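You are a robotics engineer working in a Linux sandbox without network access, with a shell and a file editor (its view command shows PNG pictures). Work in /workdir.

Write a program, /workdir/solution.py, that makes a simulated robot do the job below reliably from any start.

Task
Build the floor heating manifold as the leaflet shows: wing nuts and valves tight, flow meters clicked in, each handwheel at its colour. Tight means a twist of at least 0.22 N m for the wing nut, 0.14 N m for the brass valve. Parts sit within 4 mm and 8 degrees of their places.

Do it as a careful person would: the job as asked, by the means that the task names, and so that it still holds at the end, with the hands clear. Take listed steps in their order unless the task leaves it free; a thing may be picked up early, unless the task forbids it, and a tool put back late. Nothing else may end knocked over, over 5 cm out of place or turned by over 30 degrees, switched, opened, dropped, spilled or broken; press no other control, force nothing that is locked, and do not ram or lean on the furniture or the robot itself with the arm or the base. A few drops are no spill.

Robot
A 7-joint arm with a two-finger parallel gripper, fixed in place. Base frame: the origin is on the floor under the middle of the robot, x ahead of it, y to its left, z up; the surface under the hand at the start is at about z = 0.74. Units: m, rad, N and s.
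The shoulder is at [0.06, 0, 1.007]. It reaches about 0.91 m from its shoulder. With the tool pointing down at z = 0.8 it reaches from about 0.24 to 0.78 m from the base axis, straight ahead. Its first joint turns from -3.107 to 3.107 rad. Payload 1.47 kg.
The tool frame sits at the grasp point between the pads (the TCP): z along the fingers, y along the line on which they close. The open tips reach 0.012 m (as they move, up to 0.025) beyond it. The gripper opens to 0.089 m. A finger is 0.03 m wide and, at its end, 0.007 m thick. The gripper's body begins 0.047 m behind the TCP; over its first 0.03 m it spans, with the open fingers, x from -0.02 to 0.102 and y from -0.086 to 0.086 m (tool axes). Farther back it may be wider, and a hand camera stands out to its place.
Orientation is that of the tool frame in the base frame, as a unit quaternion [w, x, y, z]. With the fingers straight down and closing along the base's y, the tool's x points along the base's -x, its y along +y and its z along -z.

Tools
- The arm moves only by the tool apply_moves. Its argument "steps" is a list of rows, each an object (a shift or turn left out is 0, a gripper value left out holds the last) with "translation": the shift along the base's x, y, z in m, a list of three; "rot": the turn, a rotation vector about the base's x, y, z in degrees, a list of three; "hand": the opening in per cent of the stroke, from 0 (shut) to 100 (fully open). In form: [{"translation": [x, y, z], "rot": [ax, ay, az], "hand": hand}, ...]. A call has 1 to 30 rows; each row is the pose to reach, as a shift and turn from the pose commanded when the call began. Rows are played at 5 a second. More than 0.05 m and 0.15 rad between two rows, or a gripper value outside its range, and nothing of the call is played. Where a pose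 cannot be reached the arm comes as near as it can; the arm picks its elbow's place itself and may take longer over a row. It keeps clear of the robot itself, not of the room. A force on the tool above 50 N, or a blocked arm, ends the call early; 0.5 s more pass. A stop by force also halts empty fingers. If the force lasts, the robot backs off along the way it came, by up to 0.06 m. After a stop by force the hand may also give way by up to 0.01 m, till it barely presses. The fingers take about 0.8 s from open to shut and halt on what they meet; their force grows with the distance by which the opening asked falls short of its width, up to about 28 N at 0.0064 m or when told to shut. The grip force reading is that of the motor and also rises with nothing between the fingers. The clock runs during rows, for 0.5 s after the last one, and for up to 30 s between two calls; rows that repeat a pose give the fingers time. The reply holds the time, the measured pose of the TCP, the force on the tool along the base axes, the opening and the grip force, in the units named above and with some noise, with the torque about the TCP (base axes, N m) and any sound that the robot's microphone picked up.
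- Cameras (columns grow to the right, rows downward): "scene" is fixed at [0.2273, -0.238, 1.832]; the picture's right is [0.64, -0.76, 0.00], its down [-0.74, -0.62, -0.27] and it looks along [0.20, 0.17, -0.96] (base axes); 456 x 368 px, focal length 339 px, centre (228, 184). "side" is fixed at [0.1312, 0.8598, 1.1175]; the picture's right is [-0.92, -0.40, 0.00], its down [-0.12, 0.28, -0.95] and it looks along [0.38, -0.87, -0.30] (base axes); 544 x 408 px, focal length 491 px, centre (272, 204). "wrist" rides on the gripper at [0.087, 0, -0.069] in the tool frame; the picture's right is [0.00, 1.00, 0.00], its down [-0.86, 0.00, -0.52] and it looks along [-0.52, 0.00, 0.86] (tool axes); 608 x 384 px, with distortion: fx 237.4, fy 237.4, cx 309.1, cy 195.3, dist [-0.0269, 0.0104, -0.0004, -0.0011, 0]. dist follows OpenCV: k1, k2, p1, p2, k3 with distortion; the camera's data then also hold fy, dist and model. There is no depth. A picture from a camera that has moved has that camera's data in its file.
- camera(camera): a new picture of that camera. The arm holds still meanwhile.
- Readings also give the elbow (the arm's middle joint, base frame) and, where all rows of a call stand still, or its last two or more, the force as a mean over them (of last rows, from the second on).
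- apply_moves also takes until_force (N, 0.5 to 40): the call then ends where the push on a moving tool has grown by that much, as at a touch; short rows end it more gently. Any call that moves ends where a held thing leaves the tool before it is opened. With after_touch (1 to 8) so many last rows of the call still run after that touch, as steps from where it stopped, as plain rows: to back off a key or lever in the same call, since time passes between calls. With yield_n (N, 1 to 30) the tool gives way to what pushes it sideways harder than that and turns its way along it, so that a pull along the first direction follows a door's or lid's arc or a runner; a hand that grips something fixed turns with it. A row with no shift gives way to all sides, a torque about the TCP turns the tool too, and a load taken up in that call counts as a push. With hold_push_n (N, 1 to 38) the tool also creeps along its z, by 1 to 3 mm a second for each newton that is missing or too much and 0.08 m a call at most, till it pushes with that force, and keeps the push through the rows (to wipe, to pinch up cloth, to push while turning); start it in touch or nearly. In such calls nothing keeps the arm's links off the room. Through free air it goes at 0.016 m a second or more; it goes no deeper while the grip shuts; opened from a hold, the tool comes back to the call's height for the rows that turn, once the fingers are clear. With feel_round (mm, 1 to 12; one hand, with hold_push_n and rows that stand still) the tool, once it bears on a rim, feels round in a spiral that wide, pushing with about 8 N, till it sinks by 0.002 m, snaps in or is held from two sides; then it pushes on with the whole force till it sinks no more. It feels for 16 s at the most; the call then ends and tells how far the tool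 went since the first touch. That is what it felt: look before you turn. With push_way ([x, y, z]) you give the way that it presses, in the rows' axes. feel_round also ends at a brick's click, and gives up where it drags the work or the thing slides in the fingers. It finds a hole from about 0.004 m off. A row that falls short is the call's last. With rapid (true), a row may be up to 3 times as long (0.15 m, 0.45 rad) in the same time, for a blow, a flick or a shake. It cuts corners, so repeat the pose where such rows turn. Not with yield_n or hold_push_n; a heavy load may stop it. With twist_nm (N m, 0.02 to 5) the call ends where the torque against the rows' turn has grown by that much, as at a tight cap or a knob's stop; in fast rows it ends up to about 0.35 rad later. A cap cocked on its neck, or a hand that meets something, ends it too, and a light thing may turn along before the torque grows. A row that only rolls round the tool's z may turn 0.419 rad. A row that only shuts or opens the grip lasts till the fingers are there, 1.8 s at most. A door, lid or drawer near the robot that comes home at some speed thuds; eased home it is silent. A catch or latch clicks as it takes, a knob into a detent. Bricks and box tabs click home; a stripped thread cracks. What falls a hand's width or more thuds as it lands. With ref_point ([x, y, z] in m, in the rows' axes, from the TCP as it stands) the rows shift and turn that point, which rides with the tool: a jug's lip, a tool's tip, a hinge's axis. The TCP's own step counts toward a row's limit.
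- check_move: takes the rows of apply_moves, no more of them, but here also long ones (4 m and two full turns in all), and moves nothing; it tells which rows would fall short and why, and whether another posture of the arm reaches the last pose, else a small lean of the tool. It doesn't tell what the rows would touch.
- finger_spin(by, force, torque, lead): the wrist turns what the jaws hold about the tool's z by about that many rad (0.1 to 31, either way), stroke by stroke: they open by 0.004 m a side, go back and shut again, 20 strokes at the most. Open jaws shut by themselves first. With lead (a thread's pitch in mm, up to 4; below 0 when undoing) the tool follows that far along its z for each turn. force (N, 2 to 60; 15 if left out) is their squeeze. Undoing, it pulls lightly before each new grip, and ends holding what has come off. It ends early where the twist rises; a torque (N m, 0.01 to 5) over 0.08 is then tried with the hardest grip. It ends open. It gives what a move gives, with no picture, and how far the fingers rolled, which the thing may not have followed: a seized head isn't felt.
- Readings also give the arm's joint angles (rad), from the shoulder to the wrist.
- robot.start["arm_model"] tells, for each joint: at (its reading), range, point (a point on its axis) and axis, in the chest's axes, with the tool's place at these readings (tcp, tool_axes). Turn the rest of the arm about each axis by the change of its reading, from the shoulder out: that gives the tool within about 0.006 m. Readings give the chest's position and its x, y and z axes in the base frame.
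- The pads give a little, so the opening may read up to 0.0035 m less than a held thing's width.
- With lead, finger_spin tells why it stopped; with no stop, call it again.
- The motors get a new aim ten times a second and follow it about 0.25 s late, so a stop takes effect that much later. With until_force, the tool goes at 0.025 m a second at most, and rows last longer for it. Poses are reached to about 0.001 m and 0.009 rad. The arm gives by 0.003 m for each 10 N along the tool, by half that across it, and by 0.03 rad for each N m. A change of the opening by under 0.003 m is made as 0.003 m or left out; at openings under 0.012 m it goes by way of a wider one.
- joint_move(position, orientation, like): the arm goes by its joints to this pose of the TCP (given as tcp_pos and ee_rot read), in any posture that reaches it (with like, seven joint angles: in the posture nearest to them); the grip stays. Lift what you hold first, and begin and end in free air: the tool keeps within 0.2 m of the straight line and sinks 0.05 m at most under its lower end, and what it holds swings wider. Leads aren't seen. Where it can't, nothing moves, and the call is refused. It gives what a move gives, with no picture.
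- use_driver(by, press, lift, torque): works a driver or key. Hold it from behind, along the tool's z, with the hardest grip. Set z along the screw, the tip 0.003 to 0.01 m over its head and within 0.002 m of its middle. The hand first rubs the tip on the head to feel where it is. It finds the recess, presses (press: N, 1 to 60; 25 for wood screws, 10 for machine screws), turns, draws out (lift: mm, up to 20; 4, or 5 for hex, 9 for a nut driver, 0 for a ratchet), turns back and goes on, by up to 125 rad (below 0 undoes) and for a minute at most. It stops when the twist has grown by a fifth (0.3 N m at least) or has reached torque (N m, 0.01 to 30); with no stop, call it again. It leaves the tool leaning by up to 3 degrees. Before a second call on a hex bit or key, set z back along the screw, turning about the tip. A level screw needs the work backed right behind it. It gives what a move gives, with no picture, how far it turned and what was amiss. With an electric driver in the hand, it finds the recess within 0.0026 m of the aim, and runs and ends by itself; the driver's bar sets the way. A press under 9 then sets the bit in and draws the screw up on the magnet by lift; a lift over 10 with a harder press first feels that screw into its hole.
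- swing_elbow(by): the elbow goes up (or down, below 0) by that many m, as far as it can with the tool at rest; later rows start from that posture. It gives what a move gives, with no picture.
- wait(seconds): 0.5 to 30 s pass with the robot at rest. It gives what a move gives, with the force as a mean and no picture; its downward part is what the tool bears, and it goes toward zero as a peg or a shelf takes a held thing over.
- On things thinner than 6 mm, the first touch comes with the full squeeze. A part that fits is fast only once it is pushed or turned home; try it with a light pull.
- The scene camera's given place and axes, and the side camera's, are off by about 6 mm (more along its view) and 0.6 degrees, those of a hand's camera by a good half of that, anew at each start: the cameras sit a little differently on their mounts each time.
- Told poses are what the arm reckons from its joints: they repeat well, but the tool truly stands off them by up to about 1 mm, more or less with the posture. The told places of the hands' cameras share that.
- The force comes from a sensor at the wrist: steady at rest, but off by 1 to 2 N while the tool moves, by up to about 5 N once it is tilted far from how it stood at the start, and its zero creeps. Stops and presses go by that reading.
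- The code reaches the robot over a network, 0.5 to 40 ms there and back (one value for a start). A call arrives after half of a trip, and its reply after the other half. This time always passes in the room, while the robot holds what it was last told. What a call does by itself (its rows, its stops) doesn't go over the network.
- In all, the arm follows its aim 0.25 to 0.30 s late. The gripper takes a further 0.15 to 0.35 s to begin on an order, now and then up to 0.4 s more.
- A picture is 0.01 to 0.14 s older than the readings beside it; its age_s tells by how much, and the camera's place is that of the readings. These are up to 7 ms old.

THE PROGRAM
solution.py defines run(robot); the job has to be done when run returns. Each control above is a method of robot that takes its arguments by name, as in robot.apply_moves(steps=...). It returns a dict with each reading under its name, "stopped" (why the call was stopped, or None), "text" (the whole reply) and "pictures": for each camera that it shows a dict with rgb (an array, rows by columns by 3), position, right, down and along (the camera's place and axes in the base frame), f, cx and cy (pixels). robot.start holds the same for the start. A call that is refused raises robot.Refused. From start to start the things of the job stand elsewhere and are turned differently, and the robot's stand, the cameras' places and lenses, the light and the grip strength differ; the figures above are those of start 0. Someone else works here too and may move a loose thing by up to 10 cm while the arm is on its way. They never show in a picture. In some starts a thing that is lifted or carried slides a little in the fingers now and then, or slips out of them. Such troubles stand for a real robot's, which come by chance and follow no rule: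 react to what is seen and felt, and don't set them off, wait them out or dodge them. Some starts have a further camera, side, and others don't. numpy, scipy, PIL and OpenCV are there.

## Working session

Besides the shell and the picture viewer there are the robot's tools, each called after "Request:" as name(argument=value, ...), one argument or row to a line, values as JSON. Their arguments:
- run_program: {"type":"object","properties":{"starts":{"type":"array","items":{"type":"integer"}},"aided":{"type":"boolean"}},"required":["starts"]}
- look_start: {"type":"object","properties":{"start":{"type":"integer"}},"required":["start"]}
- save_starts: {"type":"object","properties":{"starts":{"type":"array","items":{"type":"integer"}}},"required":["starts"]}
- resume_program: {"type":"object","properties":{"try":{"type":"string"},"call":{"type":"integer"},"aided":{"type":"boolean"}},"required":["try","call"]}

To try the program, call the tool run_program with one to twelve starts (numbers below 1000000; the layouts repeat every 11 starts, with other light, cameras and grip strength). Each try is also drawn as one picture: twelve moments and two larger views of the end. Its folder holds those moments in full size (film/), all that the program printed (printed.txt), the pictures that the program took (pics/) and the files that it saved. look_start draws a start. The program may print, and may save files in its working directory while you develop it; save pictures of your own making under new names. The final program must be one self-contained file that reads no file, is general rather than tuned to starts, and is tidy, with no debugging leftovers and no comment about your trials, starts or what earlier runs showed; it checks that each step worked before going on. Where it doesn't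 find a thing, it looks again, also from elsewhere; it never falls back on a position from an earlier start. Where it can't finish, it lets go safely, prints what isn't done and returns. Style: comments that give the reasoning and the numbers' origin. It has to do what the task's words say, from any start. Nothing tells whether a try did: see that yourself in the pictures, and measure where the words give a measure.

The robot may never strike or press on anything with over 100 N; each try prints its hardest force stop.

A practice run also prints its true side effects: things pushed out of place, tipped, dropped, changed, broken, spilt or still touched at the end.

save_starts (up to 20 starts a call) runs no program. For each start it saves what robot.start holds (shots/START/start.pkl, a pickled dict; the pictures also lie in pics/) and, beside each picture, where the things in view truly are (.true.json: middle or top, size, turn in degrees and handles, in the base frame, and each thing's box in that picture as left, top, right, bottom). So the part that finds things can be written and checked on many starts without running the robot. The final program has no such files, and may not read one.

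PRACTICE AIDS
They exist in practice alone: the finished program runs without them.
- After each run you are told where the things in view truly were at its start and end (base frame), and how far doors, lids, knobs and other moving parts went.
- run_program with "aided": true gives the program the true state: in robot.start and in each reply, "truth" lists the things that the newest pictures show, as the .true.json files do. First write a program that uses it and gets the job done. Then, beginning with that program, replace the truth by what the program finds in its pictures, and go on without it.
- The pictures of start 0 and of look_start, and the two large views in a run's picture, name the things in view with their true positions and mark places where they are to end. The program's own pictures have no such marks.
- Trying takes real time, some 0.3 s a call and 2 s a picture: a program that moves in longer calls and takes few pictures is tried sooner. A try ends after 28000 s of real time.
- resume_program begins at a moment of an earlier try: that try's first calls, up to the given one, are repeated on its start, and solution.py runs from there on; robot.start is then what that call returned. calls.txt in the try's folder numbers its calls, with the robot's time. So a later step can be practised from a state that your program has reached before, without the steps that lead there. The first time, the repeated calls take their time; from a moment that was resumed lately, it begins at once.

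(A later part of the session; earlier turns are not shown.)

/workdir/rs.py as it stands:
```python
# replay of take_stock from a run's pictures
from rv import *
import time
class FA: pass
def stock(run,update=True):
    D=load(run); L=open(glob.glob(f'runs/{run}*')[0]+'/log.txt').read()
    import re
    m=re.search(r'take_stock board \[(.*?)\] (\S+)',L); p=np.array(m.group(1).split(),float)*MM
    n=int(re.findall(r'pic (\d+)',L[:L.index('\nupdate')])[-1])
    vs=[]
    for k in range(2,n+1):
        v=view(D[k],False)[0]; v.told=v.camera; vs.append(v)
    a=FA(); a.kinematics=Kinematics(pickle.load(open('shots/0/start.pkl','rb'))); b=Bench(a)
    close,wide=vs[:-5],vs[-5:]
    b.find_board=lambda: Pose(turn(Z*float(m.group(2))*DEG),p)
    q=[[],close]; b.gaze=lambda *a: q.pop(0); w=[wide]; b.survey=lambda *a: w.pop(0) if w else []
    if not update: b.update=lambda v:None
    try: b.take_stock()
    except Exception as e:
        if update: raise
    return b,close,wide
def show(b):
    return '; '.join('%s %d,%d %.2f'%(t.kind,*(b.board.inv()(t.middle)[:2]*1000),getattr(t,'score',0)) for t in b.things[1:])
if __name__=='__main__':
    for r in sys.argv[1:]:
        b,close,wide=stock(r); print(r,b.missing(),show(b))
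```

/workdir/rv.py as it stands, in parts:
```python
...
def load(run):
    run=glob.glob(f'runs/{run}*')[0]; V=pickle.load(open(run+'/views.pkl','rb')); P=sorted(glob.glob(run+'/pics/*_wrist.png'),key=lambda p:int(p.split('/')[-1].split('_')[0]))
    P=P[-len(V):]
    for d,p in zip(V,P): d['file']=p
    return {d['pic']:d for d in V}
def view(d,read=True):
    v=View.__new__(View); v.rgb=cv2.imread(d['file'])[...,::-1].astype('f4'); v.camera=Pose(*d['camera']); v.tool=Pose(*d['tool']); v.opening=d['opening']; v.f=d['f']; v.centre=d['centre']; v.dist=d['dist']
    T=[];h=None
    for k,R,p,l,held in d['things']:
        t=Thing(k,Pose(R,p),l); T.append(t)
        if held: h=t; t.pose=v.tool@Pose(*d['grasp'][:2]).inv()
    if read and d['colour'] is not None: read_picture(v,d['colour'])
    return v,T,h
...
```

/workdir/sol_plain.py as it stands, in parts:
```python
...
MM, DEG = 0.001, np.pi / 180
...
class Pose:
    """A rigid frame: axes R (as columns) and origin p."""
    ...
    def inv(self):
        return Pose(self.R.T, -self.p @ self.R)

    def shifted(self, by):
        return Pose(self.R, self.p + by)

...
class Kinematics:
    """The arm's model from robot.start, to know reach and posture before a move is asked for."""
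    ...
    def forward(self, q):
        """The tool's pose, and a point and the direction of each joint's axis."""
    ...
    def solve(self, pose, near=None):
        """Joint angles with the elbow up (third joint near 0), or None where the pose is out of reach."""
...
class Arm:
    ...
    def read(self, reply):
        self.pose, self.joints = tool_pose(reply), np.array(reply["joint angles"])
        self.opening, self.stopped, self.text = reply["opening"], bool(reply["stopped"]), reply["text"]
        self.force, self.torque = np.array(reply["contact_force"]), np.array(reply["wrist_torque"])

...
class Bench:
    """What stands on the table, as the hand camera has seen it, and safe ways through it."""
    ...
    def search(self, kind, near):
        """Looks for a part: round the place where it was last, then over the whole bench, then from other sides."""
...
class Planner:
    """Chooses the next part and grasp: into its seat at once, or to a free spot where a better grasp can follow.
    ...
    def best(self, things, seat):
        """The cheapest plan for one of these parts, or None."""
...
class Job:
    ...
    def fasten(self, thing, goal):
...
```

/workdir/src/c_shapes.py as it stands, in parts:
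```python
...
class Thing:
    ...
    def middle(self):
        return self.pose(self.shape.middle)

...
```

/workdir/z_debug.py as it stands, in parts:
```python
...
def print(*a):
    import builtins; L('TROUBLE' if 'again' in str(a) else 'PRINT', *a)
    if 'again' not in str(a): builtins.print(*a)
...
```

View /workdir/runs/017_start0/film.png

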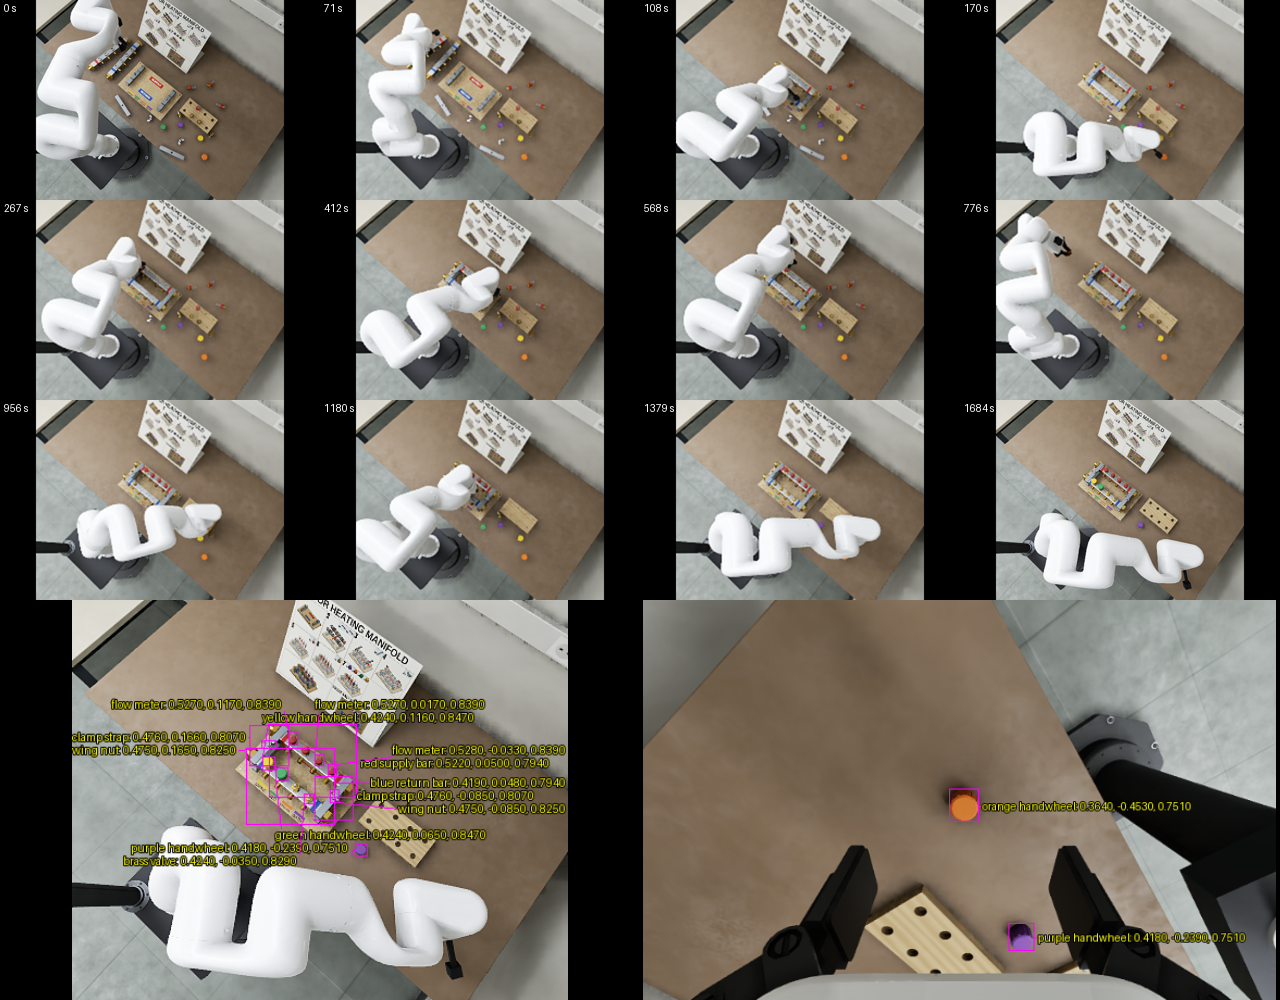

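```bash
cd /workdir && python3 ls.py 017 '^confirm' | awk '{print}' | cut -c1-75 | grep -v orange | awk '{printf "%s | ", $0} NR%3==0{print ""}' | sed 's/confirm //g; s/score //g; s/seen //g'; python3 ls.py 017_start0 'confirm orange' | head -2; python3 ls.py 017_start1 455 462;  python3 ls.py 017_start1 838 846; python3 ls.py 017_start1 '50 N|above'
```

```text
== runs/017_start0 | 32 red bar [-353.6 1.9 22.5] tilt 0 True 0.82 0.85 (0.1s | 53 blue bar [-249.2 32.5 22.5] tilt 0 True 0.91 0.86 (0. | 
74 strap [337.3 -211.3 7.0] tilt 0 True 1.15 1.00 (0.1s) | 94 strap [-59.8 -189.9 7.0] tilt 0 True 1.17 1.00 (0.1s) | 113 nut [336.6 -129.3 8.0] tilt 90 True 0.97 1.00 (0.1s) | 
130 nut [-297.0 3.1 10.5] tilt 0 False 0.01 1.00 (0.1s) | 142 nut [-366.0 30.1 10.5] tilt 0 True 0.69 1.00 (0.1s) | 216 nut [116.6 -144.2 8.0] tilt 90 True 1.02 1.00 (0.1s) | 
235 nut [-291.0 5.8 8.2] tilt 90 True 0.88 1.00 (0.1s) | 252 nut [-303.0 -3.2 10.5] tilt 0 True 0.70 1.00 (0.1s) | 329 meter [297.5 84.6 37.5] tilt 0 True 0.64 1.00 (0.1s) | 
353 meter [390.2 187.3 12.1] tilt 99 True 0.77 1.00 (0.1 | 391 meter [-295.8 4.3 28.5] tilt 0 True 0.86 1.00 (0.1s) | 414 meter [186.4 164.9 12.1] tilt 99 True 0.77 1.00 (0.1 | 
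441 meter [-299.4 0.9 28.5] tilt 0 True 0.85 1.00 (0.1s) | 461 meter [265.7 263.1 12.1] tilt 99 True 0.79 1.00 (0.1 | 479 meter [-318.8 -20.8 12.0] tilt 99 True 0.99 1.00 (0. | 
513 meter [-299.9 1.2 28.5] tilt 0 True 0.84 1.00 (0.1s) | 544 valve [297.2 24.6 28.0] tilt 0 True 0.78 1.00 (0.1s) | 600 valve [351.2 24.6 28.0] tilt 0 True 0.77 1.00 (0.1s) | 
668 valve [450.2 10.9 11.7] tilt 90 True 0.82 1.00 (0.1s | 685 valve [-284.9 13.4 11.7] tilt 90 True 0.71 1.00 (0.2 | 708 valve [-299.8 0.9 19.0] tilt 0 True 0.80 1.00 (0.1s) | 
768 valve [226.1 -49.3 11.7] tilt 90 True 0.84 1.00 (0.1 | 785 valve [-315.7 -11.5 11.5] tilt 90 True 0.83 1.00 (0. | 820 valve [-299.8 0.8 19.0] tilt 0 True 0.82 1.00 (0.1s) | 
863 yellow wheel [413.6 -43.0 11.0] tilt 0 True 0.80 1.0 | 888 green wheel [210.6 -130.8 11.0] tilt 0 True 0.97 1.0 | == runs/017_start1 | 
28 red bar [-429.2 38.5 22.5] tilt 0 True 0.93 0.77 (0.1 | 49 blue bar [-208.1 14.8 22.5] tilt 0 True 0.86 0.81 (0. | 70 strap [135.1 -163.1 7.0] tilt 0 True 1.21 1.00 (0.1s) | 
91 strap [-79.7 -178.9 7.0] tilt 0 True 1.19 1.00 (0.1s) | 111 nut [332.1 -203.7 8.0] tilt 90 True 0.98 1.00 (0.1s) | 142 nut [-276.1 -51.6 10.5] tilt 0 True 0.66 1.00 (0.1s) | 
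214 nut [274.0 -201.9 8.0] tilt 90 True 1.02 1.00 (0.1s) | 256 nut [-276.6 -49.4 10.5] tilt 0 False 0.01 1.00 (0.1s | 268 nut [-298.1 -125.6 10.5] tilt 0 True 0.70 1.00 (0.1s | 
350 meter [347.3 85.8 37.5] tilt 0 True 0.65 1.00 (0.1s) | 373 meter [107.9 161.5 12.1] tilt 99 True 0.77 1.00 (0.1 | 399 meter [-274.4 -49.4 28.5] tilt 0 True 0.87 1.00 (0.1 | 
423 meter [334.9 166.8 12.1] tilt 99 True 0.82 1.00 (0.1 | 441 meter [-296.9 -71.0 14.6] tilt 99 True 0.80 1.00 (0. | 479 meter [-313.7 -51.3 12.1] tilt 99 True 0.99 1.00 (0. | 
510 meter [-304.6 -72.4 16.5] tilt 98 True 0.81 1.00 (0. | 543 meter [-354.3 -32.3 12.1] tilt 99 True 0.98 1.00 (0. | 580 meter [-274.5 -49.2 28.5] tilt 0 True 0.86 1.00 (0.1 | 
602 meter [322.9 239.1 12.1] tilt 99 True 0.91 1.00 (0.1 | 619 meter [-296.9 -69.9 12.7] tilt 99 True 0.92 1.00 (0. | 654 meter [-274.1 -48.4 28.5] tilt 0 True 0.86 1.00 (0.1 | 
684 valve [347.7 25.8 28.0] tilt 0 True 0.70 1.00 (0.1s) | 730 valve [293.6 26.3 28.0] tilt 0 True 0.69 1.00 (0.1s) | 773 valve [441.3 -6.9 11.7] tilt 90 True 0.73 1.00 (0.1s | 
799 valve [-274.8 -50.2 19.0] tilt 0 True 0.81 1.00 (0.2 | == runs/017_start0
913 confirm orange wheel [493.4 -111.4 11.0] tilt 0 False score 0.68 seen 1.00 (0.1s)
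TROUBLE meter: the hand was stopped on its way; looking again
#461 t699 let_go {force: 10} [-282.6 -63.5 156.8] q7 1.29 F [0.1 -0.5 -0.2] Tz 0.08 o 24.9  stops so far: 1
#838 t1269 fingers<release  [24.8 -52.0 104.0] q7 1.22 F [0.3 -0.1 -0.3] Tz 0.03 o 35.6  stops so far: 3
#839 t1270 reach<release  [24.7 -52.2 154.6] q7 1.19 F [0.5 -0.4 -0.3] Tz 0.03 o 35.6  stops so far: 3
#840 pic 118 fasten
install DONE valve [25.6 -51.3 89.0] tilt 0 t=1270 (2.6s)
best None (2.8s)
#841 t1276 fingers<shove  [24.7 -52.3 154.4] q7 1.19 F [0.5 -0.5 -0.4] Tz 0.03 o 0.0  stops so far: 3
#845 t1286 reach<shove {force: 6} [174.3 -23.5 53.6] q7 -2.40 F [0.2 0.1 0.1] Tz 0.03 o 0.0 STOP stops so far: 3
TROUBLE valve: the hand was stopped on its way; looking again
#846 t1288 let_go  [173.5 -30.3 82.6] q7 -2.41 F [0.4 -0.1 -0.5] Tz 0.04 o 0.0  stops so far: 3
== runs/017_start1
 #910 t1438 reach<shove {force: 6} [174.0 -23.9 53.2] q7 -2.41 F [0.4 0.2 -0.1] Tz 0.03 o 1.5 STOP stops so far: 4, the hardest at 50 N / stopped in row 2: the force on
 #911 t1439 let_go  [172.9 -30.3 82.7] q7 -2.42 F [0.3 0.2 -0.4] Tz 0.04 o 0.0  stops so far: 4, the hardest at 50 N
 #912 t1441 fingers<search  [174.6 -31.0 83.9] q7 -2.43 F [0.1 -3.1 2.0] Tz 0.04 o 88.4  stops so far: 4, the hardest at 50 N
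 #913 t1442 reach<travel<gaze  [172.5 -29.9 139.0] q7 -2.43 F [0.5 0.0 -0.3] Tz 0.04 o 88.4  stops so far: 4, the hardest at 50 N
 #914 t1446 swing<travel<gaze  [187.8 -71.6 197.1] q7 -0.02 F [0.5 0.2 0.0] Tz 0.05 o 88.4  stops so far: 4, the hardest at 50 N
 #916 t1448 swing<travel<gaze  [168.0 -20.4 178.5] q7 -1.37 F [0.2 0.0 0.0] Tz 0.04 o 88.4  stops so far: 4, the hardest at 50 N
 #918 t1452 swing<travel<gaze  [218.8 -27.8 178.3] q7 1.36 F [-0.2 0.1 -0.3] Tz 0.04 o 88.4  stops so far: 4, the hardest at 50 N
 #920 t1459 fingers<shove  [218.9 -27.7 178.5] q7 1.36 F [0.2 0.1 -0.4] Tz 0.03 o 0.0  stops so far: 4, the hardest at 50 N
 #921 t1465 swing<travel<shove  [172.9 -33.1 140.8] q7 -2.44 F [0.3 0.1 -0.3] Tz 0.04 o 0.0  stops so far: 4, the hardest at 50 N
 #922 t1466 reach<travel<shove  [173.6 -32.9 94.3] q7 -2.42 F [0.5 0.3 -0.3] Tz 0.05 o 0.0  stops so far: 4, the hardest at 50 N
 #923 t1468 reach<shove {force: 6} [174.0 -23.7 52.7] q7 -2.42 F [-0.5 -0.9 1.1] Tz 0.09 o 0.0 STOP stops so far: 5, the hardest at 50 N / stopped in row 2: the force on
 #924 t1470 let_go  [173.4 -29.9 82.5] q7 -2.43 F [0.5 0.2 -0.4] Tz 0.05 o 0.0  stops so far: 5, the hardest at 50 N
 #925 t1472 fingers<search  [174.6 -30.3 83.3] q7 -2.43 F [-0.1 -3.2 2.0] Tz 0.04 o 88.4  stops so far: 5, the hardest at 50 N
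 #926 t1473 reach<travel<gaze  [173.0 -29.4 139.5] q7 -2.44 F [0.3 0.2 -0.3] Tz 0.04 o 88.4  stops so far: 5, the hardest at 50 N
 #927 t1476 swing<travel<gaze  [187.1 -71.9 195.9] q7 -0.03 F [0.8 0.1 -0.2] Tz 0.07 o 88.4  stops so far: 5, the hardest at 50 N
 #929 t1479 swing<travel<gaze  [168.3 -20.9 178.5] q7 -1.36 F [0.6 0.2 -0.3] Tz 0.05 o 88.4  stops so far: 5, the hardest at 50 N
 #931 t1483 swing<travel<gaze  [219.3 -27.6 178.6] q7 1.36 F [0.4 0.1 -0.2] Tz 0.03 o 88.4  stops so far: 5, the hardest at 50 N
 #933 t1490 fingers<shove  [219.3 -27.6 178.7] q7 1.36 F [0.4 0.2 -0.3] Tz 0.03 o 0.0  stops so far: 5, the hardest at 50 N
 #934 t1495 swing<travel<shove  [172.8 -33.2 140.8] q7 -2.44 F [0.6 0.2 0.0] Tz 0.04 o 0.0  stops so far: 5, the hardest at 50 N
 #935 t1496 reach<travel<shove  [173.2 -32.4 94.5] q7 -2.40 F [0.4 0.1 0.0] Tz 0.05 o 0.0  stops so far: 5, the hardest at 50 N
 #936 t1499 reach<shove {force: 6} [174.7 -23.5 52.4] q7 -2.42 F [0.4 0.4 -0.1] Tz 0.04 o 0.0 STOP stops so far: 5, the hardest at 50 N
 #937 t1500 let_go  [173.6 -30.3 81.3] q7 -2.42 F [0.7 0.2 -0.1] Tz 0.04 o 0.0  stops so far: 5, the hardest at 50 N
 #938 t1502 fingers<search  [175.2 -30.9 83.2] q7 -2.44 F [-0.3 -4.1 3.2] Tz 0.08 o 88.9  stops so far: 5, the hardest at 50 N
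 #939 t1504 reach<travel<gaze  [173.4 -29.8 138.2] q7 -2.44 F [0.7 0.1 -0.5] Tz 0.05 o 88.9  stops so far: 5, the hardest at 50 N
 #940 t1507 swing<travel<gaze  [187.1 -71.0 196.6] q7 -0.02 F [1.0 0.0 -0.3] Tz 0.09 o 88.9  stops so far: 5, the hardest at 50 N
 #942 t1510 swing<travel<gaze  [168.6 -21.1 178.8] q7 -1.36 F [0.5 0.2 -0.2] Tz 0.06 o 88.9  stops so far: 5, the hardest at 50 N
 #944 t1513 swing<travel<gaze  [218.9 -27.3 178.2] q7 1.36 F [0.5 0.2 0.0] Tz 0.04 o 88.9  stops so far: 5, the hardest at 50 N
 #946 t1521 fingers<shove  [218.9 -27.3 178.3] q7 1.36 F [0.4 0.1 -0.1] Tz 0.04 o 0.0  stops so far: 5, the hardest at 50 N
 #947 t1526 swing<travel<shove  [173.1 -33.0 140.2] q7 -2.43 F [0.7 0.2 -0.2] Tz 0.04 o 0.0  stops so far: 5, the hardest at 50 N
 #948 t1527 reach<travel<shove  [173.2 -32.7 95.0] q7 -2.43 F [0.6 0.0 0.0] Tz 0.06 o 0.0  stops so far: 5, the hardest at 50 N
 #949 t1530 reach<shove {force: 6} [174.3 -23.7 52.6] q7 -2.41 F [0.6 -0.2 -0.1] Tz 0.06 o 0.0 STOP stops so far: 5, the hardest at 50 N
 #950 t1531 let_go  [174.0 -31.0 81.9] q7 -2.42 F [0.5 0.2 -0.2] Tz 0.04 o 0.0  stops so far: 5, the hardest at 50 N
 #951 t1533 fingers<search  [175.4 -31.2 83.2] q7 -2.42 F [-0.3 -3.1 2.8] Tz 0.07 o 88.9  stops so far: 5, the hardest at 50 N
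 #952 t1534 reach<travel<gaze  [173.7 -30.1 138.3] q7 -2.43 F [0.5 0.1 -0.3] Tz 0.04 o 88.9  stops so far: 5, the hardest at 50 N
 #953 t1538 swing<travel<gaze  [187.5 -71.9 196.4] q7 -0.01 F [0.7 0.0 -0.2] Tz 0.07 o 88.9  stops so far: 5, the hardest at 50 N
 #955 t1540 swing<travel<gaze  [168.7 -20.9 178.2] q7 -1.36 F [0.7 0.2 0.2] Tz 0.06 o 88.9  stops so far: 5, the hardest at 50 N
 #957 t1544 swing<travel<gaze  [218.4 -27.3 178.2] q7 1.36 F [0.3 0.0 0.0] Tz 0.04 o 88.9  stops so far: 5, the hardest at 50 N
 #959 t1551 fingers<shove  [218.4 -27.3 178.3] q7 1.36 F [0.3 -0.1 -0.1] Tz 0.03 o 0.0  stops so far: 5, the hardest at 50 N
 #960 t1556 swing<travel<shove  [172.8 -33.0 140.7] q7 -2.44 F [0.5 0.4 0.0] Tz 0.03 o 0.0  stops so far: 5, the hardest at 50 N
 #961 t1557 reach<travel<shove  [173.8 -33.6 94.2] q7 -2.40 F [0.4 0.0 -0.1] Tz 0.05 o 0.0  stops so far: 5, the hardest at 50 N
 #962 t1560 reach<shove {force: 6} [174.4 -23.5 52.8] q7 -2.41 F [0.6 -0.1 -0.1] Tz 0.04 o 0.0 STOP stops so far: 5, the hardest at 50 N
 #963 t1561 let_go  [173.4 -29.9 82.2] q7 -2.42 F [0.6 0.2 -0.3] Tz 0.04 o 0.0  stops so far: 5, the hardest at 50 N
 #964 t1564 fingers<search  [174.7 -30.4 83.9] q7 -2.43 F [-0.3 -4.0 3.2] Tz 0.07 o 88.4  stops so far: 5, the hardest at 50 N
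 #965 t1565 reach<travel<gaze  [173.6 -30.1 138.4] q7 -2.44 F [0.5 0.0 -0.1] Tz 0.04 o 88.9  stops so far: 5, the hardest at 50 N
 #966 t1568 swing<travel<gaze  [187.5 -71.4 196.1] q7 -0.02 F [0.6 -0.1 -0.2] Tz 0.07 o 88.9  stops so far: 5, the hardest at 50 N
 #968 t1571 swing<travel<gaze  [168.3 -21.0 178.5] q7 -1.36 F [0.5 0.4 -0.1] Tz 0.06 o 88.9  stops so far: 5, the hardest at 50 N
 #970 t1575 swing<travel<gaze  [219.3 -27.9 178.7] q7 1.36 F [0.5 0.1 0.0] Tz 0.03 o 88.9  stops so far: 5, the hardest at 50 N
 #972 t1582 fingers<shove  [219.3 -27.7 178.6] q7 1.36 F [0.6 -0.1 -0.1] Tz 0.03 o 0.0  stops so far: 5, the hardest at 50 N
 #973 t1587 swing<travel<shove  [173.2 -32.7 140.6] q7 -2.43 F [0.6 -0.1 -0.1] Tz 0.05 o 0.0  stops so far: 5, the hardest at 50 N
 #974 t1588 reach<travel<shove  [173.0 -33.4 94.1] q7 -2.43 F [0.7 0.1 -0.1] Tz 0.04 o 0.0  stops so far: 5, the hardest at 50 N
 #975 t1591 reach<shove {force: 6} [174.9 -24.1 51.5] q7 -2.41 F [0.1 -0.2 -0.2] Tz 0.04 o 0.0 STOP stops so far: 5, the hardest at 50 N
 #976 t1592 let_go  [173.4 -30.1 81.6] q7 -2.41 F [0.6 0.0 -0.2] Tz 0.04 o 0.0  stops so far: 5, the hardest at 50 N
 #977 t1595 fingers<search  [174.0 -30.1 80.6] q7 -2.42 F [0.0 -3.8 4.0] Tz 0.07 o 88.4  stops so far: 5, the hardest at 50 N
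 #978 t1597 reach<travel<gaze  [173.4 -29.4 140.4] q7 -2.43 F [0.5 -0.2 -0.3] Tz 0.04 o 88.9  stops so far: 5, the hardest at 50 N
 #979 t1600 swing<travel<gaze  [187.5 -71.4 195.5] q7 0.00 F [0.6 -0.1 -0.4] Tz 0.07 o 88.9  stops so far: 5, the hardest at 50 N
 #981 t1603 swing<travel<gaze  [168.1 -21.2 178.2] q7 -1.37 F [0.3 0.0 -0.1] Tz 0.04 o 88.9  stops so far: 5, the hardest at 50 N
 #983 t1607 swing<travel<gaze  [219.1 -27.4 178.2] q7 1.36 F [0.4 -0.1 -0.2] Tz 0.03 o 88.9  stops so far: 5, the hardest at 50 N
 #985 t1614 fingers<shove  [219.5 -27.3 178.1] q7 1.36 F [0.2 -0.1 -0.2] Tz 0.03 o 0.0  stops so far: 5, the hardest at 50 N
 #986 t1619 swing<travel<shove  [173.5 -32.7 139.6] q7 -2.44 F [0.4 0.0 -0.3] Tz 0.05 o 0.0  stops so far: 5, the hardest at 50 N
 #987 t1620 reach<travel<shove  [172.7 -33.2 94.7] q7 -2.41 F [0.4 0.1 -0.2] Tz 0.04 o 0.0  stops so far: 5, the hardest at 50 N
 #988 t1623 reach<shove {force: 6} [175.4 -23.5 50.8] q7 -2.42 F [0.6 -0.2 -0.3] Tz 0.04 o 0.0 STOP stops so far: 5, the hardest at 50 N
 #989 t1624 let_go  [173.9 -30.2 80.7] q7 -2.42 F [0.4 0.0 -0.3] Tz 0.04 o 0.0  stops so far: 5, the hardest at 50 N
 #990 t1626 fingers<search  [175.4 -30.7 81.9] q7 -2.43 F [-0.3 -4.3 3.3] Tz 0.07 o 88.9  stops so far: 5, the hardest at 50 N
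 #991 t1628 reach<travel<gaze  [174.1 -30.3 139.2] q7 -2.44 F [0.6 -0.1 -0.2] Tz 0.04 o 88.9  stops so far: 5, the hardest at 50 N
 #992 t1631 swing<travel<gaze  [186.9 -71.1 196.2] q7 -0.04 F [0.6 -0.4 -0.3] Tz 0.08 o 88.9  stops so far: 5, the hardest at 50 N
 #994 t1634 swing<travel<gaze  [168.3 -20.6 177.6] q7 -1.37 F [0.8 -0.7 -0.1] Tz 0.04 o 88.9  stops so far: 5, the hardest at 50 N
 #996 t1638 swing<travel<gaze  [218.8 -27.4 178.3] q7 1.36 F [0.4 -0.3 -0.4] Tz 0.03 o 88.9  stops so far: 5, the hardest at 50 N
 #998 t1644 fingers<shove  [218.9 -27.5 178.0] q7 1.36 F [0.2 -0.1 -0.2] Tz 0.03 o 0.0  stops so far: 5, the hardest at 50 N
 #999 t1650 swing<travel<shove  [172.7 -32.4 140.1] q7 -2.43 F [0.5 -0.1 -0.1] Tz 0.04 o 0.0  stops so far: 5, the hardest at 50 N
 #1000 t1651 reach<travel<shove  [173.6 -33.3 93.9] q7 -2.44 F [0.4 -0.1 -0.1] Tz 0.04 o 0.0  stops so far: 5, the hardest at 50 N
 #1001 t1653 reach<shove {force: 6} [174.8 -23.3 51.7] q7 -2.41 F [0.4 -0.2 0.2] Tz 0.04 o 0.0 STOP stops so far: 5, the hardest at 50 N
 #1002 t1655 let_go  [174.1 -30.3 80.5] q7 -2.41 F [0.5 -0.1 -0.3] Tz 0.04 o 0.0  stops so far: 5, the hardest at 50 N
 #1003 t1657 fingers<search  [175.6 -30.6 81.9] q7 -2.42 F [-1.2 -5.3 4.1] Tz 0.05 o 88.9  stops so far: 5, the hardest at 50 N
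 #1004 t1658 reach<travel<gaze  [174.0 -30.4 138.9] q7 -2.42 F [0.5 0.0 -0.2] Tz 0.04 o 88.9  stops so far: 5, the hardest at 50 N
 #1005 t1661 swing<travel<gaze  [187.5 -71.7 195.6] q7 -0.04 F [0.6 -0.1 -0.3] Tz 0.06 o 88.9  stops so far: 5, the hardest at 50 N
 #1007 t1664 swing<travel<gaze  [168.1 -20.7 177.5] q7 -1.36 F [0.4 0.1 -0.2] Tz 0.04 o 88.9  stops so far: 5, the hardest at 50 N
 #1009 t1668 swing<travel<gaze  [218.6 -26.6 178.4] q7 1.36 F [0.6 -0.3 0.2] Tz 0.03 o 88.9  stops so far: 5, the hardest at 50 N
 #1011 t1675 fingers<shove  [219.1 -26.8 178.2] q7 1.36 F [0.5 -0.1 -0.1] Tz 0.03 o 0.0  stops so far: 5, the hardest at 50 N
 #1012 t1680 swing<travel<shove  [173.2 -32.6 139.6] q7 -2.44 F [0.7 0.0 -0.3] Tz 0.04 o 0.0  stops so far: 5, the hardest at 50 N
 #1013 t1682 reach<travel<shove  [173.3 -33.2 94.8] q7 -2.42 F [0.5 -0.1 -0.2] Tz 0.04 o 0.0  stops so far: 5, the hardest at 50 N
 #1014 t1684 reach<shove {force: 6} [174.2 -24.0 51.2] q7 -2.40 F [0.3 -0.6 0.8] Tz 0.07 o 0.0 STOP stops so far: 5, the hardest at 50 N
 #1015 t1686 let_go  [173.8 -29.9 80.0] q7 -2.43 F [0.6 -0.2 -0.3] Tz 0.04 o 0.0  stops so far: 5, the hardest at 50 N
 #1016 t1688 fingers<search  [174.8 -30.3 82.0] q7 -2.43 F [-1.2 -4.9 4.3] Tz 0.05 o 88.9  stops so far: 5, the hardest at 50 N
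 #1017 t1689 reach<travel<gaze  [172.9 -30.6 138.3] q7 -2.44 F [0.5 -0.1 -0.2] Tz 0.05 o 88.9  stops so far: 5, the hardest at 50 N
 #1018 t1692 swing<travel<gaze  [187.1 -71.3 196.4] q7 -0.04 F [0.5 -0.1 0.0] Tz 0.06 o 88.9  stops so far: 5, the hardest at 50 N
 #1020 t1695 swing<travel<gaze  [168.1 -20.4 178.0] q7 -1.36 F [0.4 0.0 -0.1] Tz 0.05 o 88.9  stops so far: 5, the hardest at 50 N
 #1022 t1699 swing<travel<gaze  [219.0 -27.3 178.1] q7 1.36 F [0.2 -0.2 -0.1] Tz 0.03 o 88.9  stops so far: 5, the hardest at 50 N
```

```bash
cd /workdir && cat > ls.py <<'E'
import sys,glob,re
# ls.py RUNPREFIX [from to | regex] : summary, the calls in a range, or a grep (at most 45 lines)
out=[]
def clean(l): return re.sub(r'<install|<build|<run|look<_look<|<fasten|until_|\'|stops so far: \d+(, the hardest at \d+ N)?( / )?|; looking again','',l).replace('  ',' ').strip()[:150]
for run in sorted(glob.glob(f'runs/{sys.argv[1]}*')):
    L=open(run+'/log.txt').read().split('\n'); n=0
    if len(sys.argv)>2 and sys.argv[2].isdigit():
        a,b=int(sys.argv[2]),int(sys.argv[3])
        for l in L:
            m=re.match(r'\s+#(\d+)',l); n=int(m.group(1)) if m else n
            if a<=n<=b and (len(sys.argv)>4 or 'STOP' in l or 'swing<travel' not in l and 'reach<travel' not in l): out.append(clean(l))
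    elif len(sys.argv)>2:
        for l in L:
            m=re.match(r'\s+#(\d+)',l); n=int(m.group(1)) if m else n
            if re.search(sys.argv[2],l): out.append(run[14:]+': '+('' if m else '%d '%n)+clean(l))
    else:
        o=[];tries=0;picks=0;last=None
        for l in L:
            m=re.match(r'\s+#(\d+)',l); n=int(m.group(1)) if m else n
            if re.search(r'(lower|push|start_thread)<fasten.*until_force.: (2|9)\}',l): tries+=1
            if l.startswith('confirm'): picks+=1
            if l.startswith('install DONE'): o.append('%s%d/%d'%(l.split()[2][0] if 'wheel' not in l and 'bar' not in l else 'w' if 'wheel' in l else 'b',picks,tries)); tries=picks=0; last=None
            if 'TROUBLE' in l or 'Error' in l:
                t=clean(l).replace('TROUBLE ','')[:60]; o.append('<#%d %s>'%(n,t) if t!=last else '<%d>'%n); last=t
        out.append(run[5:]+' '+' '.join(o)[:900])
print('\n'.join(out[:45])+('\n... %d more'%(len(out)-45) if len(out)>45 else ''))
E
python3 ls.py 017_start1 436 461 all; python3 rv.py 017_start1 z 63 64 65 66 67 68
```

```text
#436 t669 reach<release<put_down [-289.0 -64.0 81.5] q7 -1.51 F [0.1 -0.1 0.2] Tz 0.03 o 39.2
best meter [-294.8 -68.5 14.6] tilt 99 cost 11.1 w 25.0 open 39.0 builds False -> [-275.0 -50.0 0.0] (0.4s)
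#437 t671 fingers<pick [-288.9 -63.9 81.2] q7 -1.51 F [0.1 0.0 0.2] Tz 0.03 o 39.2
#438 t672 reach<travel<pick [-288.9 -63.7 139.7] q7 -1.51 F [0.2 0.1 0.0] Tz 0.02 o 39.2
#439 t673 swing<travel<pick [-314.9 -87.4 140.3] q7 -1.06 F [0.3 -0.1 0.3] Tz 0.03 o 39.2
#440 t674 reach<travel<pick [-316.1 -89.1 78.5] q7 -0.99 F [0.1 -0.3 0.0] Tz 0.04 o 39.2
#441 pic 65 confirm
confirm meter [-296.9 -71.0 14.6] tilt 99 True score 0.80 seen 1.00 (0.1s)
best meter [-296.9 -71.0 14.6] tilt 99 cost 11.1 w 25.0 open 39.0 builds False -> [-275.0 -50.0 0.0] (0.3s)
#442 t676 reach<pick [-308.9 -81.2 57.3] q7 -0.96 F [0.0 -0.2 0.1] Tz 0.04 o 39.2
#443 t678 reach<pick {force: 6} [-297.1 -71.5 31.8] q7 -0.95 F [0.3 -0.4 0.2] Tz 0.05 o 39.2
#444 t679 fingers<pick [-297.2 -71.6 31.8] q7 -0.95 F [0.3 -0.5 0.3] Tz 0.04 o 24.9
#445 pic 66 pick
truth in tool [-2.0 -0.2 4.6] tilt 93 believed 99
#446 t681 pick [-297.0 -72.0 56.6] q7 -0.97 F [0.3 -0.4 -0.3] Tz 0.04 o 24.9
#447 t682 reach<travel<put_down [-297.9 -72.2 140.6] q7 -1.06 F [0.3 -0.3 -0.4] Tz 0.04 o 24.9
REFUSED joint_move it found no way there; nothing moved
#448 t684 reach<swing<travel [-294.8 -71.0 136.6] q7 -0.88 F [0.2 -0.5 -0.2] Tz 0.06 o 24.9
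#449 t685 reach<swing<travel [-292.9 -71.8 135.8] q7 -0.69 F [0.2 -0.4 -0.1] Tz 0.05 o 24.9
#450 t686 reach<swing<travel [-291.1 -70.6 132.6] q7 -0.49 F [0.0 -0.5 -0.3] Tz 0.07 o 24.9
#451 t687 reach<swing<travel [-289.6 -70.2 130.9] q7 -0.31 F [-0.1 -0.5 -0.2] Tz 0.07 o 24.9
#452 t688 reach<swing<travel [-287.2 -69.0 130.8] q7 -0.12 F [0.2 -0.5 -0.1] Tz 0.07 o 24.9
#453 t689 reach<swing<travel [-286.9 -69.3 129.4] q7 0.08 F [0.1 -0.4 -0.2] Tz 0.05 o 24.9
#454 t690 reach<swing<travel [-285.2 -67.5 128.7] q7 0.29 F [0.1 -0.6 -0.2] Tz 0.08 o 24.9
#455 t692 reach<swing<travel [-284.2 -67.1 128.0] q7 0.48 F [0.3 -0.3 -0.3] Tz 0.05 o 24.9
#456 t693 reach<swing<travel [-284.1 -66.0 128.3] q7 0.68 F [0.2 -0.6 -0.1] Tz 0.08 o 24.9
#457 t694 reach<swing<travel [-283.4 -65.3 129.5] q7 0.90 F [0.1 -0.7 -0.1] Tz 0.10 o 24.9
#458 t695 reach<swing<travel [-282.2 -64.5 129.3] q7 1.11 F [0.0 -0.7 -0.3] Tz 0.10 o 24.9
#459 t696 reach<swing<travel [-283.2 -63.7 131.6] q7 1.31 F [0.0 -0.8 -0.1] Tz 0.12 o 24.9
#460 t697 reach<swing<travel [-283.0 -63.6 131.5] q7 1.32 F [0.2 -0.8 -0.2] Tz 0.12 o 24.9 STOP stopped in row 2: the arm was blocked (arm near the ro
TROUBLE meter: the hand was stopped on its way
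#461 t699 let_go {force: 10} [-282.6 -63.5 156.8] q7 1.29 F [0.1 -0.5 -0.2] Tz 0.08 o 24.9
```

```bash
cd /workdir && grep -h "arm was blocked" runs/017_start1/log.txt | cut -c120-; grep -E "^ *(45[0-9]|46[0-3])\b" runs/017_start1/calls.txt | cut -c1-250 | tail -5; python3 ls.py 017_start1 '^best meter'; grep -c REFUSED runs/017*/log.txt; grep -h REFUSED runs/017*/log.txt | sort | uniq -c
```

```text
opped in row 2: the arm was blocked (arm near the robot's body); the commanded pose is now the measured one
stopped in row 3: the arm was blocked (arm near the robot's body); the commanded pose is now the measured one
opped in row 2: the arm was blocked (arm near the robot's body); the commanded pose is now the measured one
459 696.1 s apply_moves
460 697.0 s apply_moves
461 698.8 s apply_moves
462 701.6 s joint_move
463 703.0 s apply_moves
1: 347 best meter [347.3 85.5 37.5] tilt 0 cost 0.0 w 15.5 open 29.5 builds True -> [-74.1 52.3 70.5] (0.1s)
1: 350 best meter [347.3 85.8 37.5] tilt 0 cost 0.0 w 15.5 open 29.5 builds True -> [-74.1 52.3 70.5] (0.1s)
1: 368 best meter [108.2 161.8 12.1] tilt 99 cost 11.8 w 25.0 open 39.0 builds False -> [-275.0 -50.0 0.0] (0.5s)
1: 373 best meter [107.9 161.5 12.1] tilt 99 cost 11.8 w 25.0 open 39.0 builds False -> [-275.0 -50.0 0.0] (0.3s)
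1: 394 best meter [-274.8 -50.1 28.5] tilt 0 cost 0.0 w 15.5 open 29.5 builds True -> [-24.1 52.3 70.5] (0.2s)
1: 399 best meter [-274.4 -49.4 28.5] tilt 0 cost 0.0 w 15.5 open 29.5 builds True -> [-24.1 52.3 70.5] (0.1s)
1: 418 best meter [334.6 167.0 12.1] tilt 99 cost 20.0 w 25.0 open 39.0 builds False -> [-275.0 -50.0 16.6] (0.4s)
1: 423 best meter [334.9 166.8 12.1] tilt 99 cost 20.0 w 25.0 open 39.0 builds False -> [-275.0 -50.0 16.6] (0.2s)
1: 436 best meter [-294.8 -68.5 14.6] tilt 99 cost 11.1 w 25.0 open 39.0 builds False -> [-275.0 -50.0 0.0] (0.4s)
1: 441 best meter [-296.9 -71.0 14.6] tilt 99 cost 11.1 w 25.0 open 39.0 builds False -> [-275.0 -50.0 0.0] (0.3s)
1: 475 best meter [-314.1 -51.6 12.1] tilt 99 cost 11.8 w 25.0 open 39.0 builds False -> [-275.0 -50.0 0.0] (0.4s)
1: 479 best meter [-313.7 -51.3 12.1] tilt 99 cost 11.8 w 25.0 open 39.0 builds False -> [-275.0 -50.0 0.0] (0.3s)
1: 506 best meter [-297.8 -66.9 16.5] tilt 98 cost 11.3 w 25.0 open 39.0 builds False -> [-275.0 -50.0 0.0] (0.4s)
1: 510 best meter [-304.6 -72.4 16.5] tilt 98 cost 11.3 w 25.0 open 39.0 builds False -> [-275.0 -50.0 0.0] (0.3s)
1: 539 best meter [-354.2 -32.6 12.1] tilt 99 cost 11.9 w 25.0 open 39.0 builds False -> [-275.0 -50.0 0.0] (0.5s)
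1: 543 best meter [-354.3 -32.3 12.1] tilt 99 cost 11.9 w 25.0 open 39.0 builds False -> [-275.0 -50.0 0.0] (0.4s)
1: 575 best meter [-274.4 -49.3 28.5] tilt 0 cost 0.0 w 15.5 open 29.5 builds True -> [25.9 52.3 70.5] (0.1s)
1: 580 best meter [-274.5 -49.2 28.5] tilt 0 cost 0.0 w 15.5 open 29.5 builds True -> [25.9 52.3 70.5] (0.1s)
1: 597 best meter [322.9 239.3 12.1] tilt 99 cost 22.1 w 25.0 open 39.0 builds False -> [-275.0 -50.0 16.6] (1.7s)
1: 602 best meter [322.9 239.1 12.1] tilt 99 cost 22.1 w 25.0 open 39.0 builds False -> [-275.0 -50.0 16.6] (1.8s)
1: 614 best meter [-295.1 -68.4 12.7] tilt 99 cost 11.5 w 25.0 open 39.0 builds False -> [-275.0 -50.0 0.0] (0.3s)
1: 619 best meter [-296.9 -69.9 12.7] tilt 99 cost 11.5 w 25.0 open 39.0 builds False -> [-275.0 -50.0 0.0] (0.3s)
1: 649 best meter [-274.4 -49.2 28.5] tilt 0 cost 0.0 w 15.5 open 29.5 builds True -> [75.9 52.4 70.5] (0.1s)
1: 654 best meter [-274.1 -48.4 28.5] tilt 0 cost 0.0 w 15.5 open 29.5 builds True -> [75.9 52.4 70.5] (0.1s)
runs/017_start0/log.txt:6
runs/017_start1/log.txt:9
     15    REFUSED joint_move it found no way there; nothing moved
```

View /workdir/v/a.png

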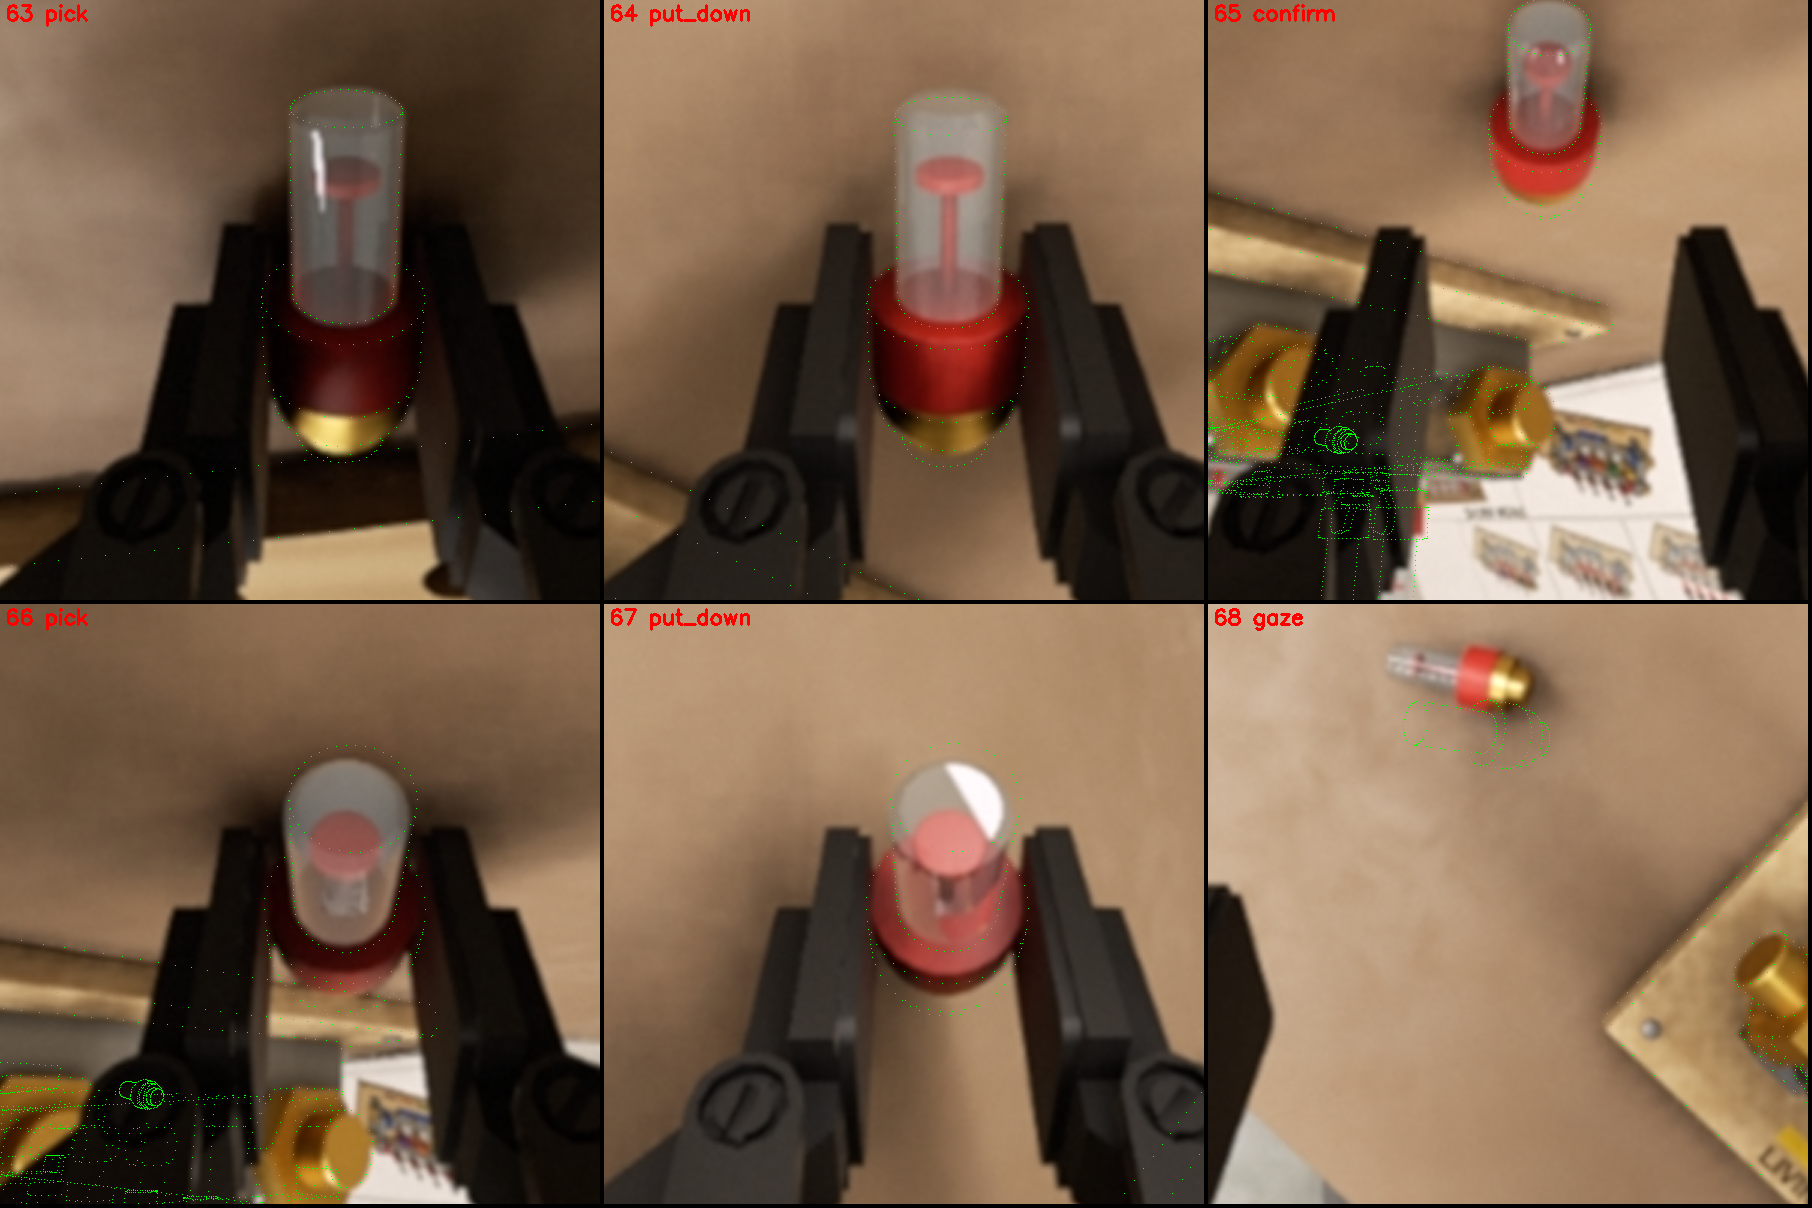

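```bash
cd /workdir && cat > x3.py <<'E'
from rs import *
np.set_printoptions(precision=2,suppress=True,linewidth=150)
K=Kinematics(pickle.load(open('shots/1/start.pkl','rb'))); print(K.low,K.high); 
t,P,A=K.forward(np.zeros(7)); print(P*1000,A,t.p*1000,t.R)
D=load('017_start1')
for k,d in D.items():
    if d['who']=='put_down' and 55<k<95:
        T=Pose(*d['tool']); q=K.solve(T); 
        if q is None: print(k,None); continue
        t,P,A=K.forward(q); print(k,q,'tilt %.0f'%(np.arccos(-T.R[2,2])/DEG))
d=D[66]; b=FA(); a=FA(); a.kinematics=K; b=Bench(a); v,T,h=view(d,False); b.things=T; b.board=T[0].pose; b.table=b.board.p[2]; b.table_top=Delaunay([t.middle[:2] for t in view(D[14],False)[1] if t.kind!='leaflet'])
h=[t for t in view(D[65],False)[1] if t.kind=='meter' and b.board.inv()(t.middle)[0]<-200][0]; b.things=[t for t in T if norm(t.middle-h.middle)>0.02]+[h]
p=Planner(b).best([h],b.board); T=(p.goal@p.grasp.tool); print(b.board.inv()(T.p)*1000)
for z in 0,0.02,0.09: print(K.solve(T.shifted(Z*z)),np.arccos(-T.R[2,2])/DEG)
E
python3 x3.py
```

```text
[-3.05 -2.02 -3.05 -0.05 -3.05 -1.66 -3.05] [3.05 2.06 3.05 3.16 3.05 3.11 3.05]
[[  60.      0.   1007.  ]
 [  60.      0.   1007.  ]
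 [  60.01    0.03 1300.05]
 [ 112.57    0.03 1300.01]
 [  35.17   -0.02 1642.52]
 [  35.17   -0.02 1642.52]
 [ -40.78    0.   1739.48]] [[ 0.  0.  1.]
 [ 0.  1.  0.]
 [ 0.  0.  1.]
 [ 0.  1.  0.]
 [ 0. -0.  1.]
 [ 0.  1.  0.]
 [ 0. -0.  1.]] [ -40.7    -0.05 1889.28] [[-1. -0.  0.]
 [ 0. -1. -0.]
 [ 0. -0.  1.]]
57 [ 1.95  1.07 -0.    1.23 -1.03  1.6   2.39] tilt 69
64 [ 1.57  0.63  0.    1.69 -0.    0.82 -1.54] tilt 0
67 [ 1.61  0.47  0.    2.17 -2.76  0.52  1.98] tilt 58
73 [ 1.72  0.52 -0.    1.99 -1.27  0.61 -0.26] tilt 40
79 [ 1.64  0.49 -0.    2.08 -1.87  0.43  0.45] tilt 46
85 [ 1.94  1.07 -0.    1.23 -1.03  1.6   2.39] tilt 69
92 [ 1.57  0.86  0.    1.25  0.01  1.29 -1.5 ] tilt 15Traceback (most recent call last):
  File "/workdir/x3.py", line 12, in <module>
    h=[t for t in view(D[65],False)[1] if t.kind=='meter' and b.board.inv()(t.middle)[0]<-200][0]; b.things=[t for t in T if norm(t.middle-h.middle)>0.02]+[h]
      ~~~~~~~~~~~~~~~~~~~~~~~~~~~~~~~~~~~~~~~~~~~~~~~~~~~~~~~~~~~~~~~~~~~~~~~~~~~~~~~~~~~~~~~~^^^
IndexError: list index out of range
```

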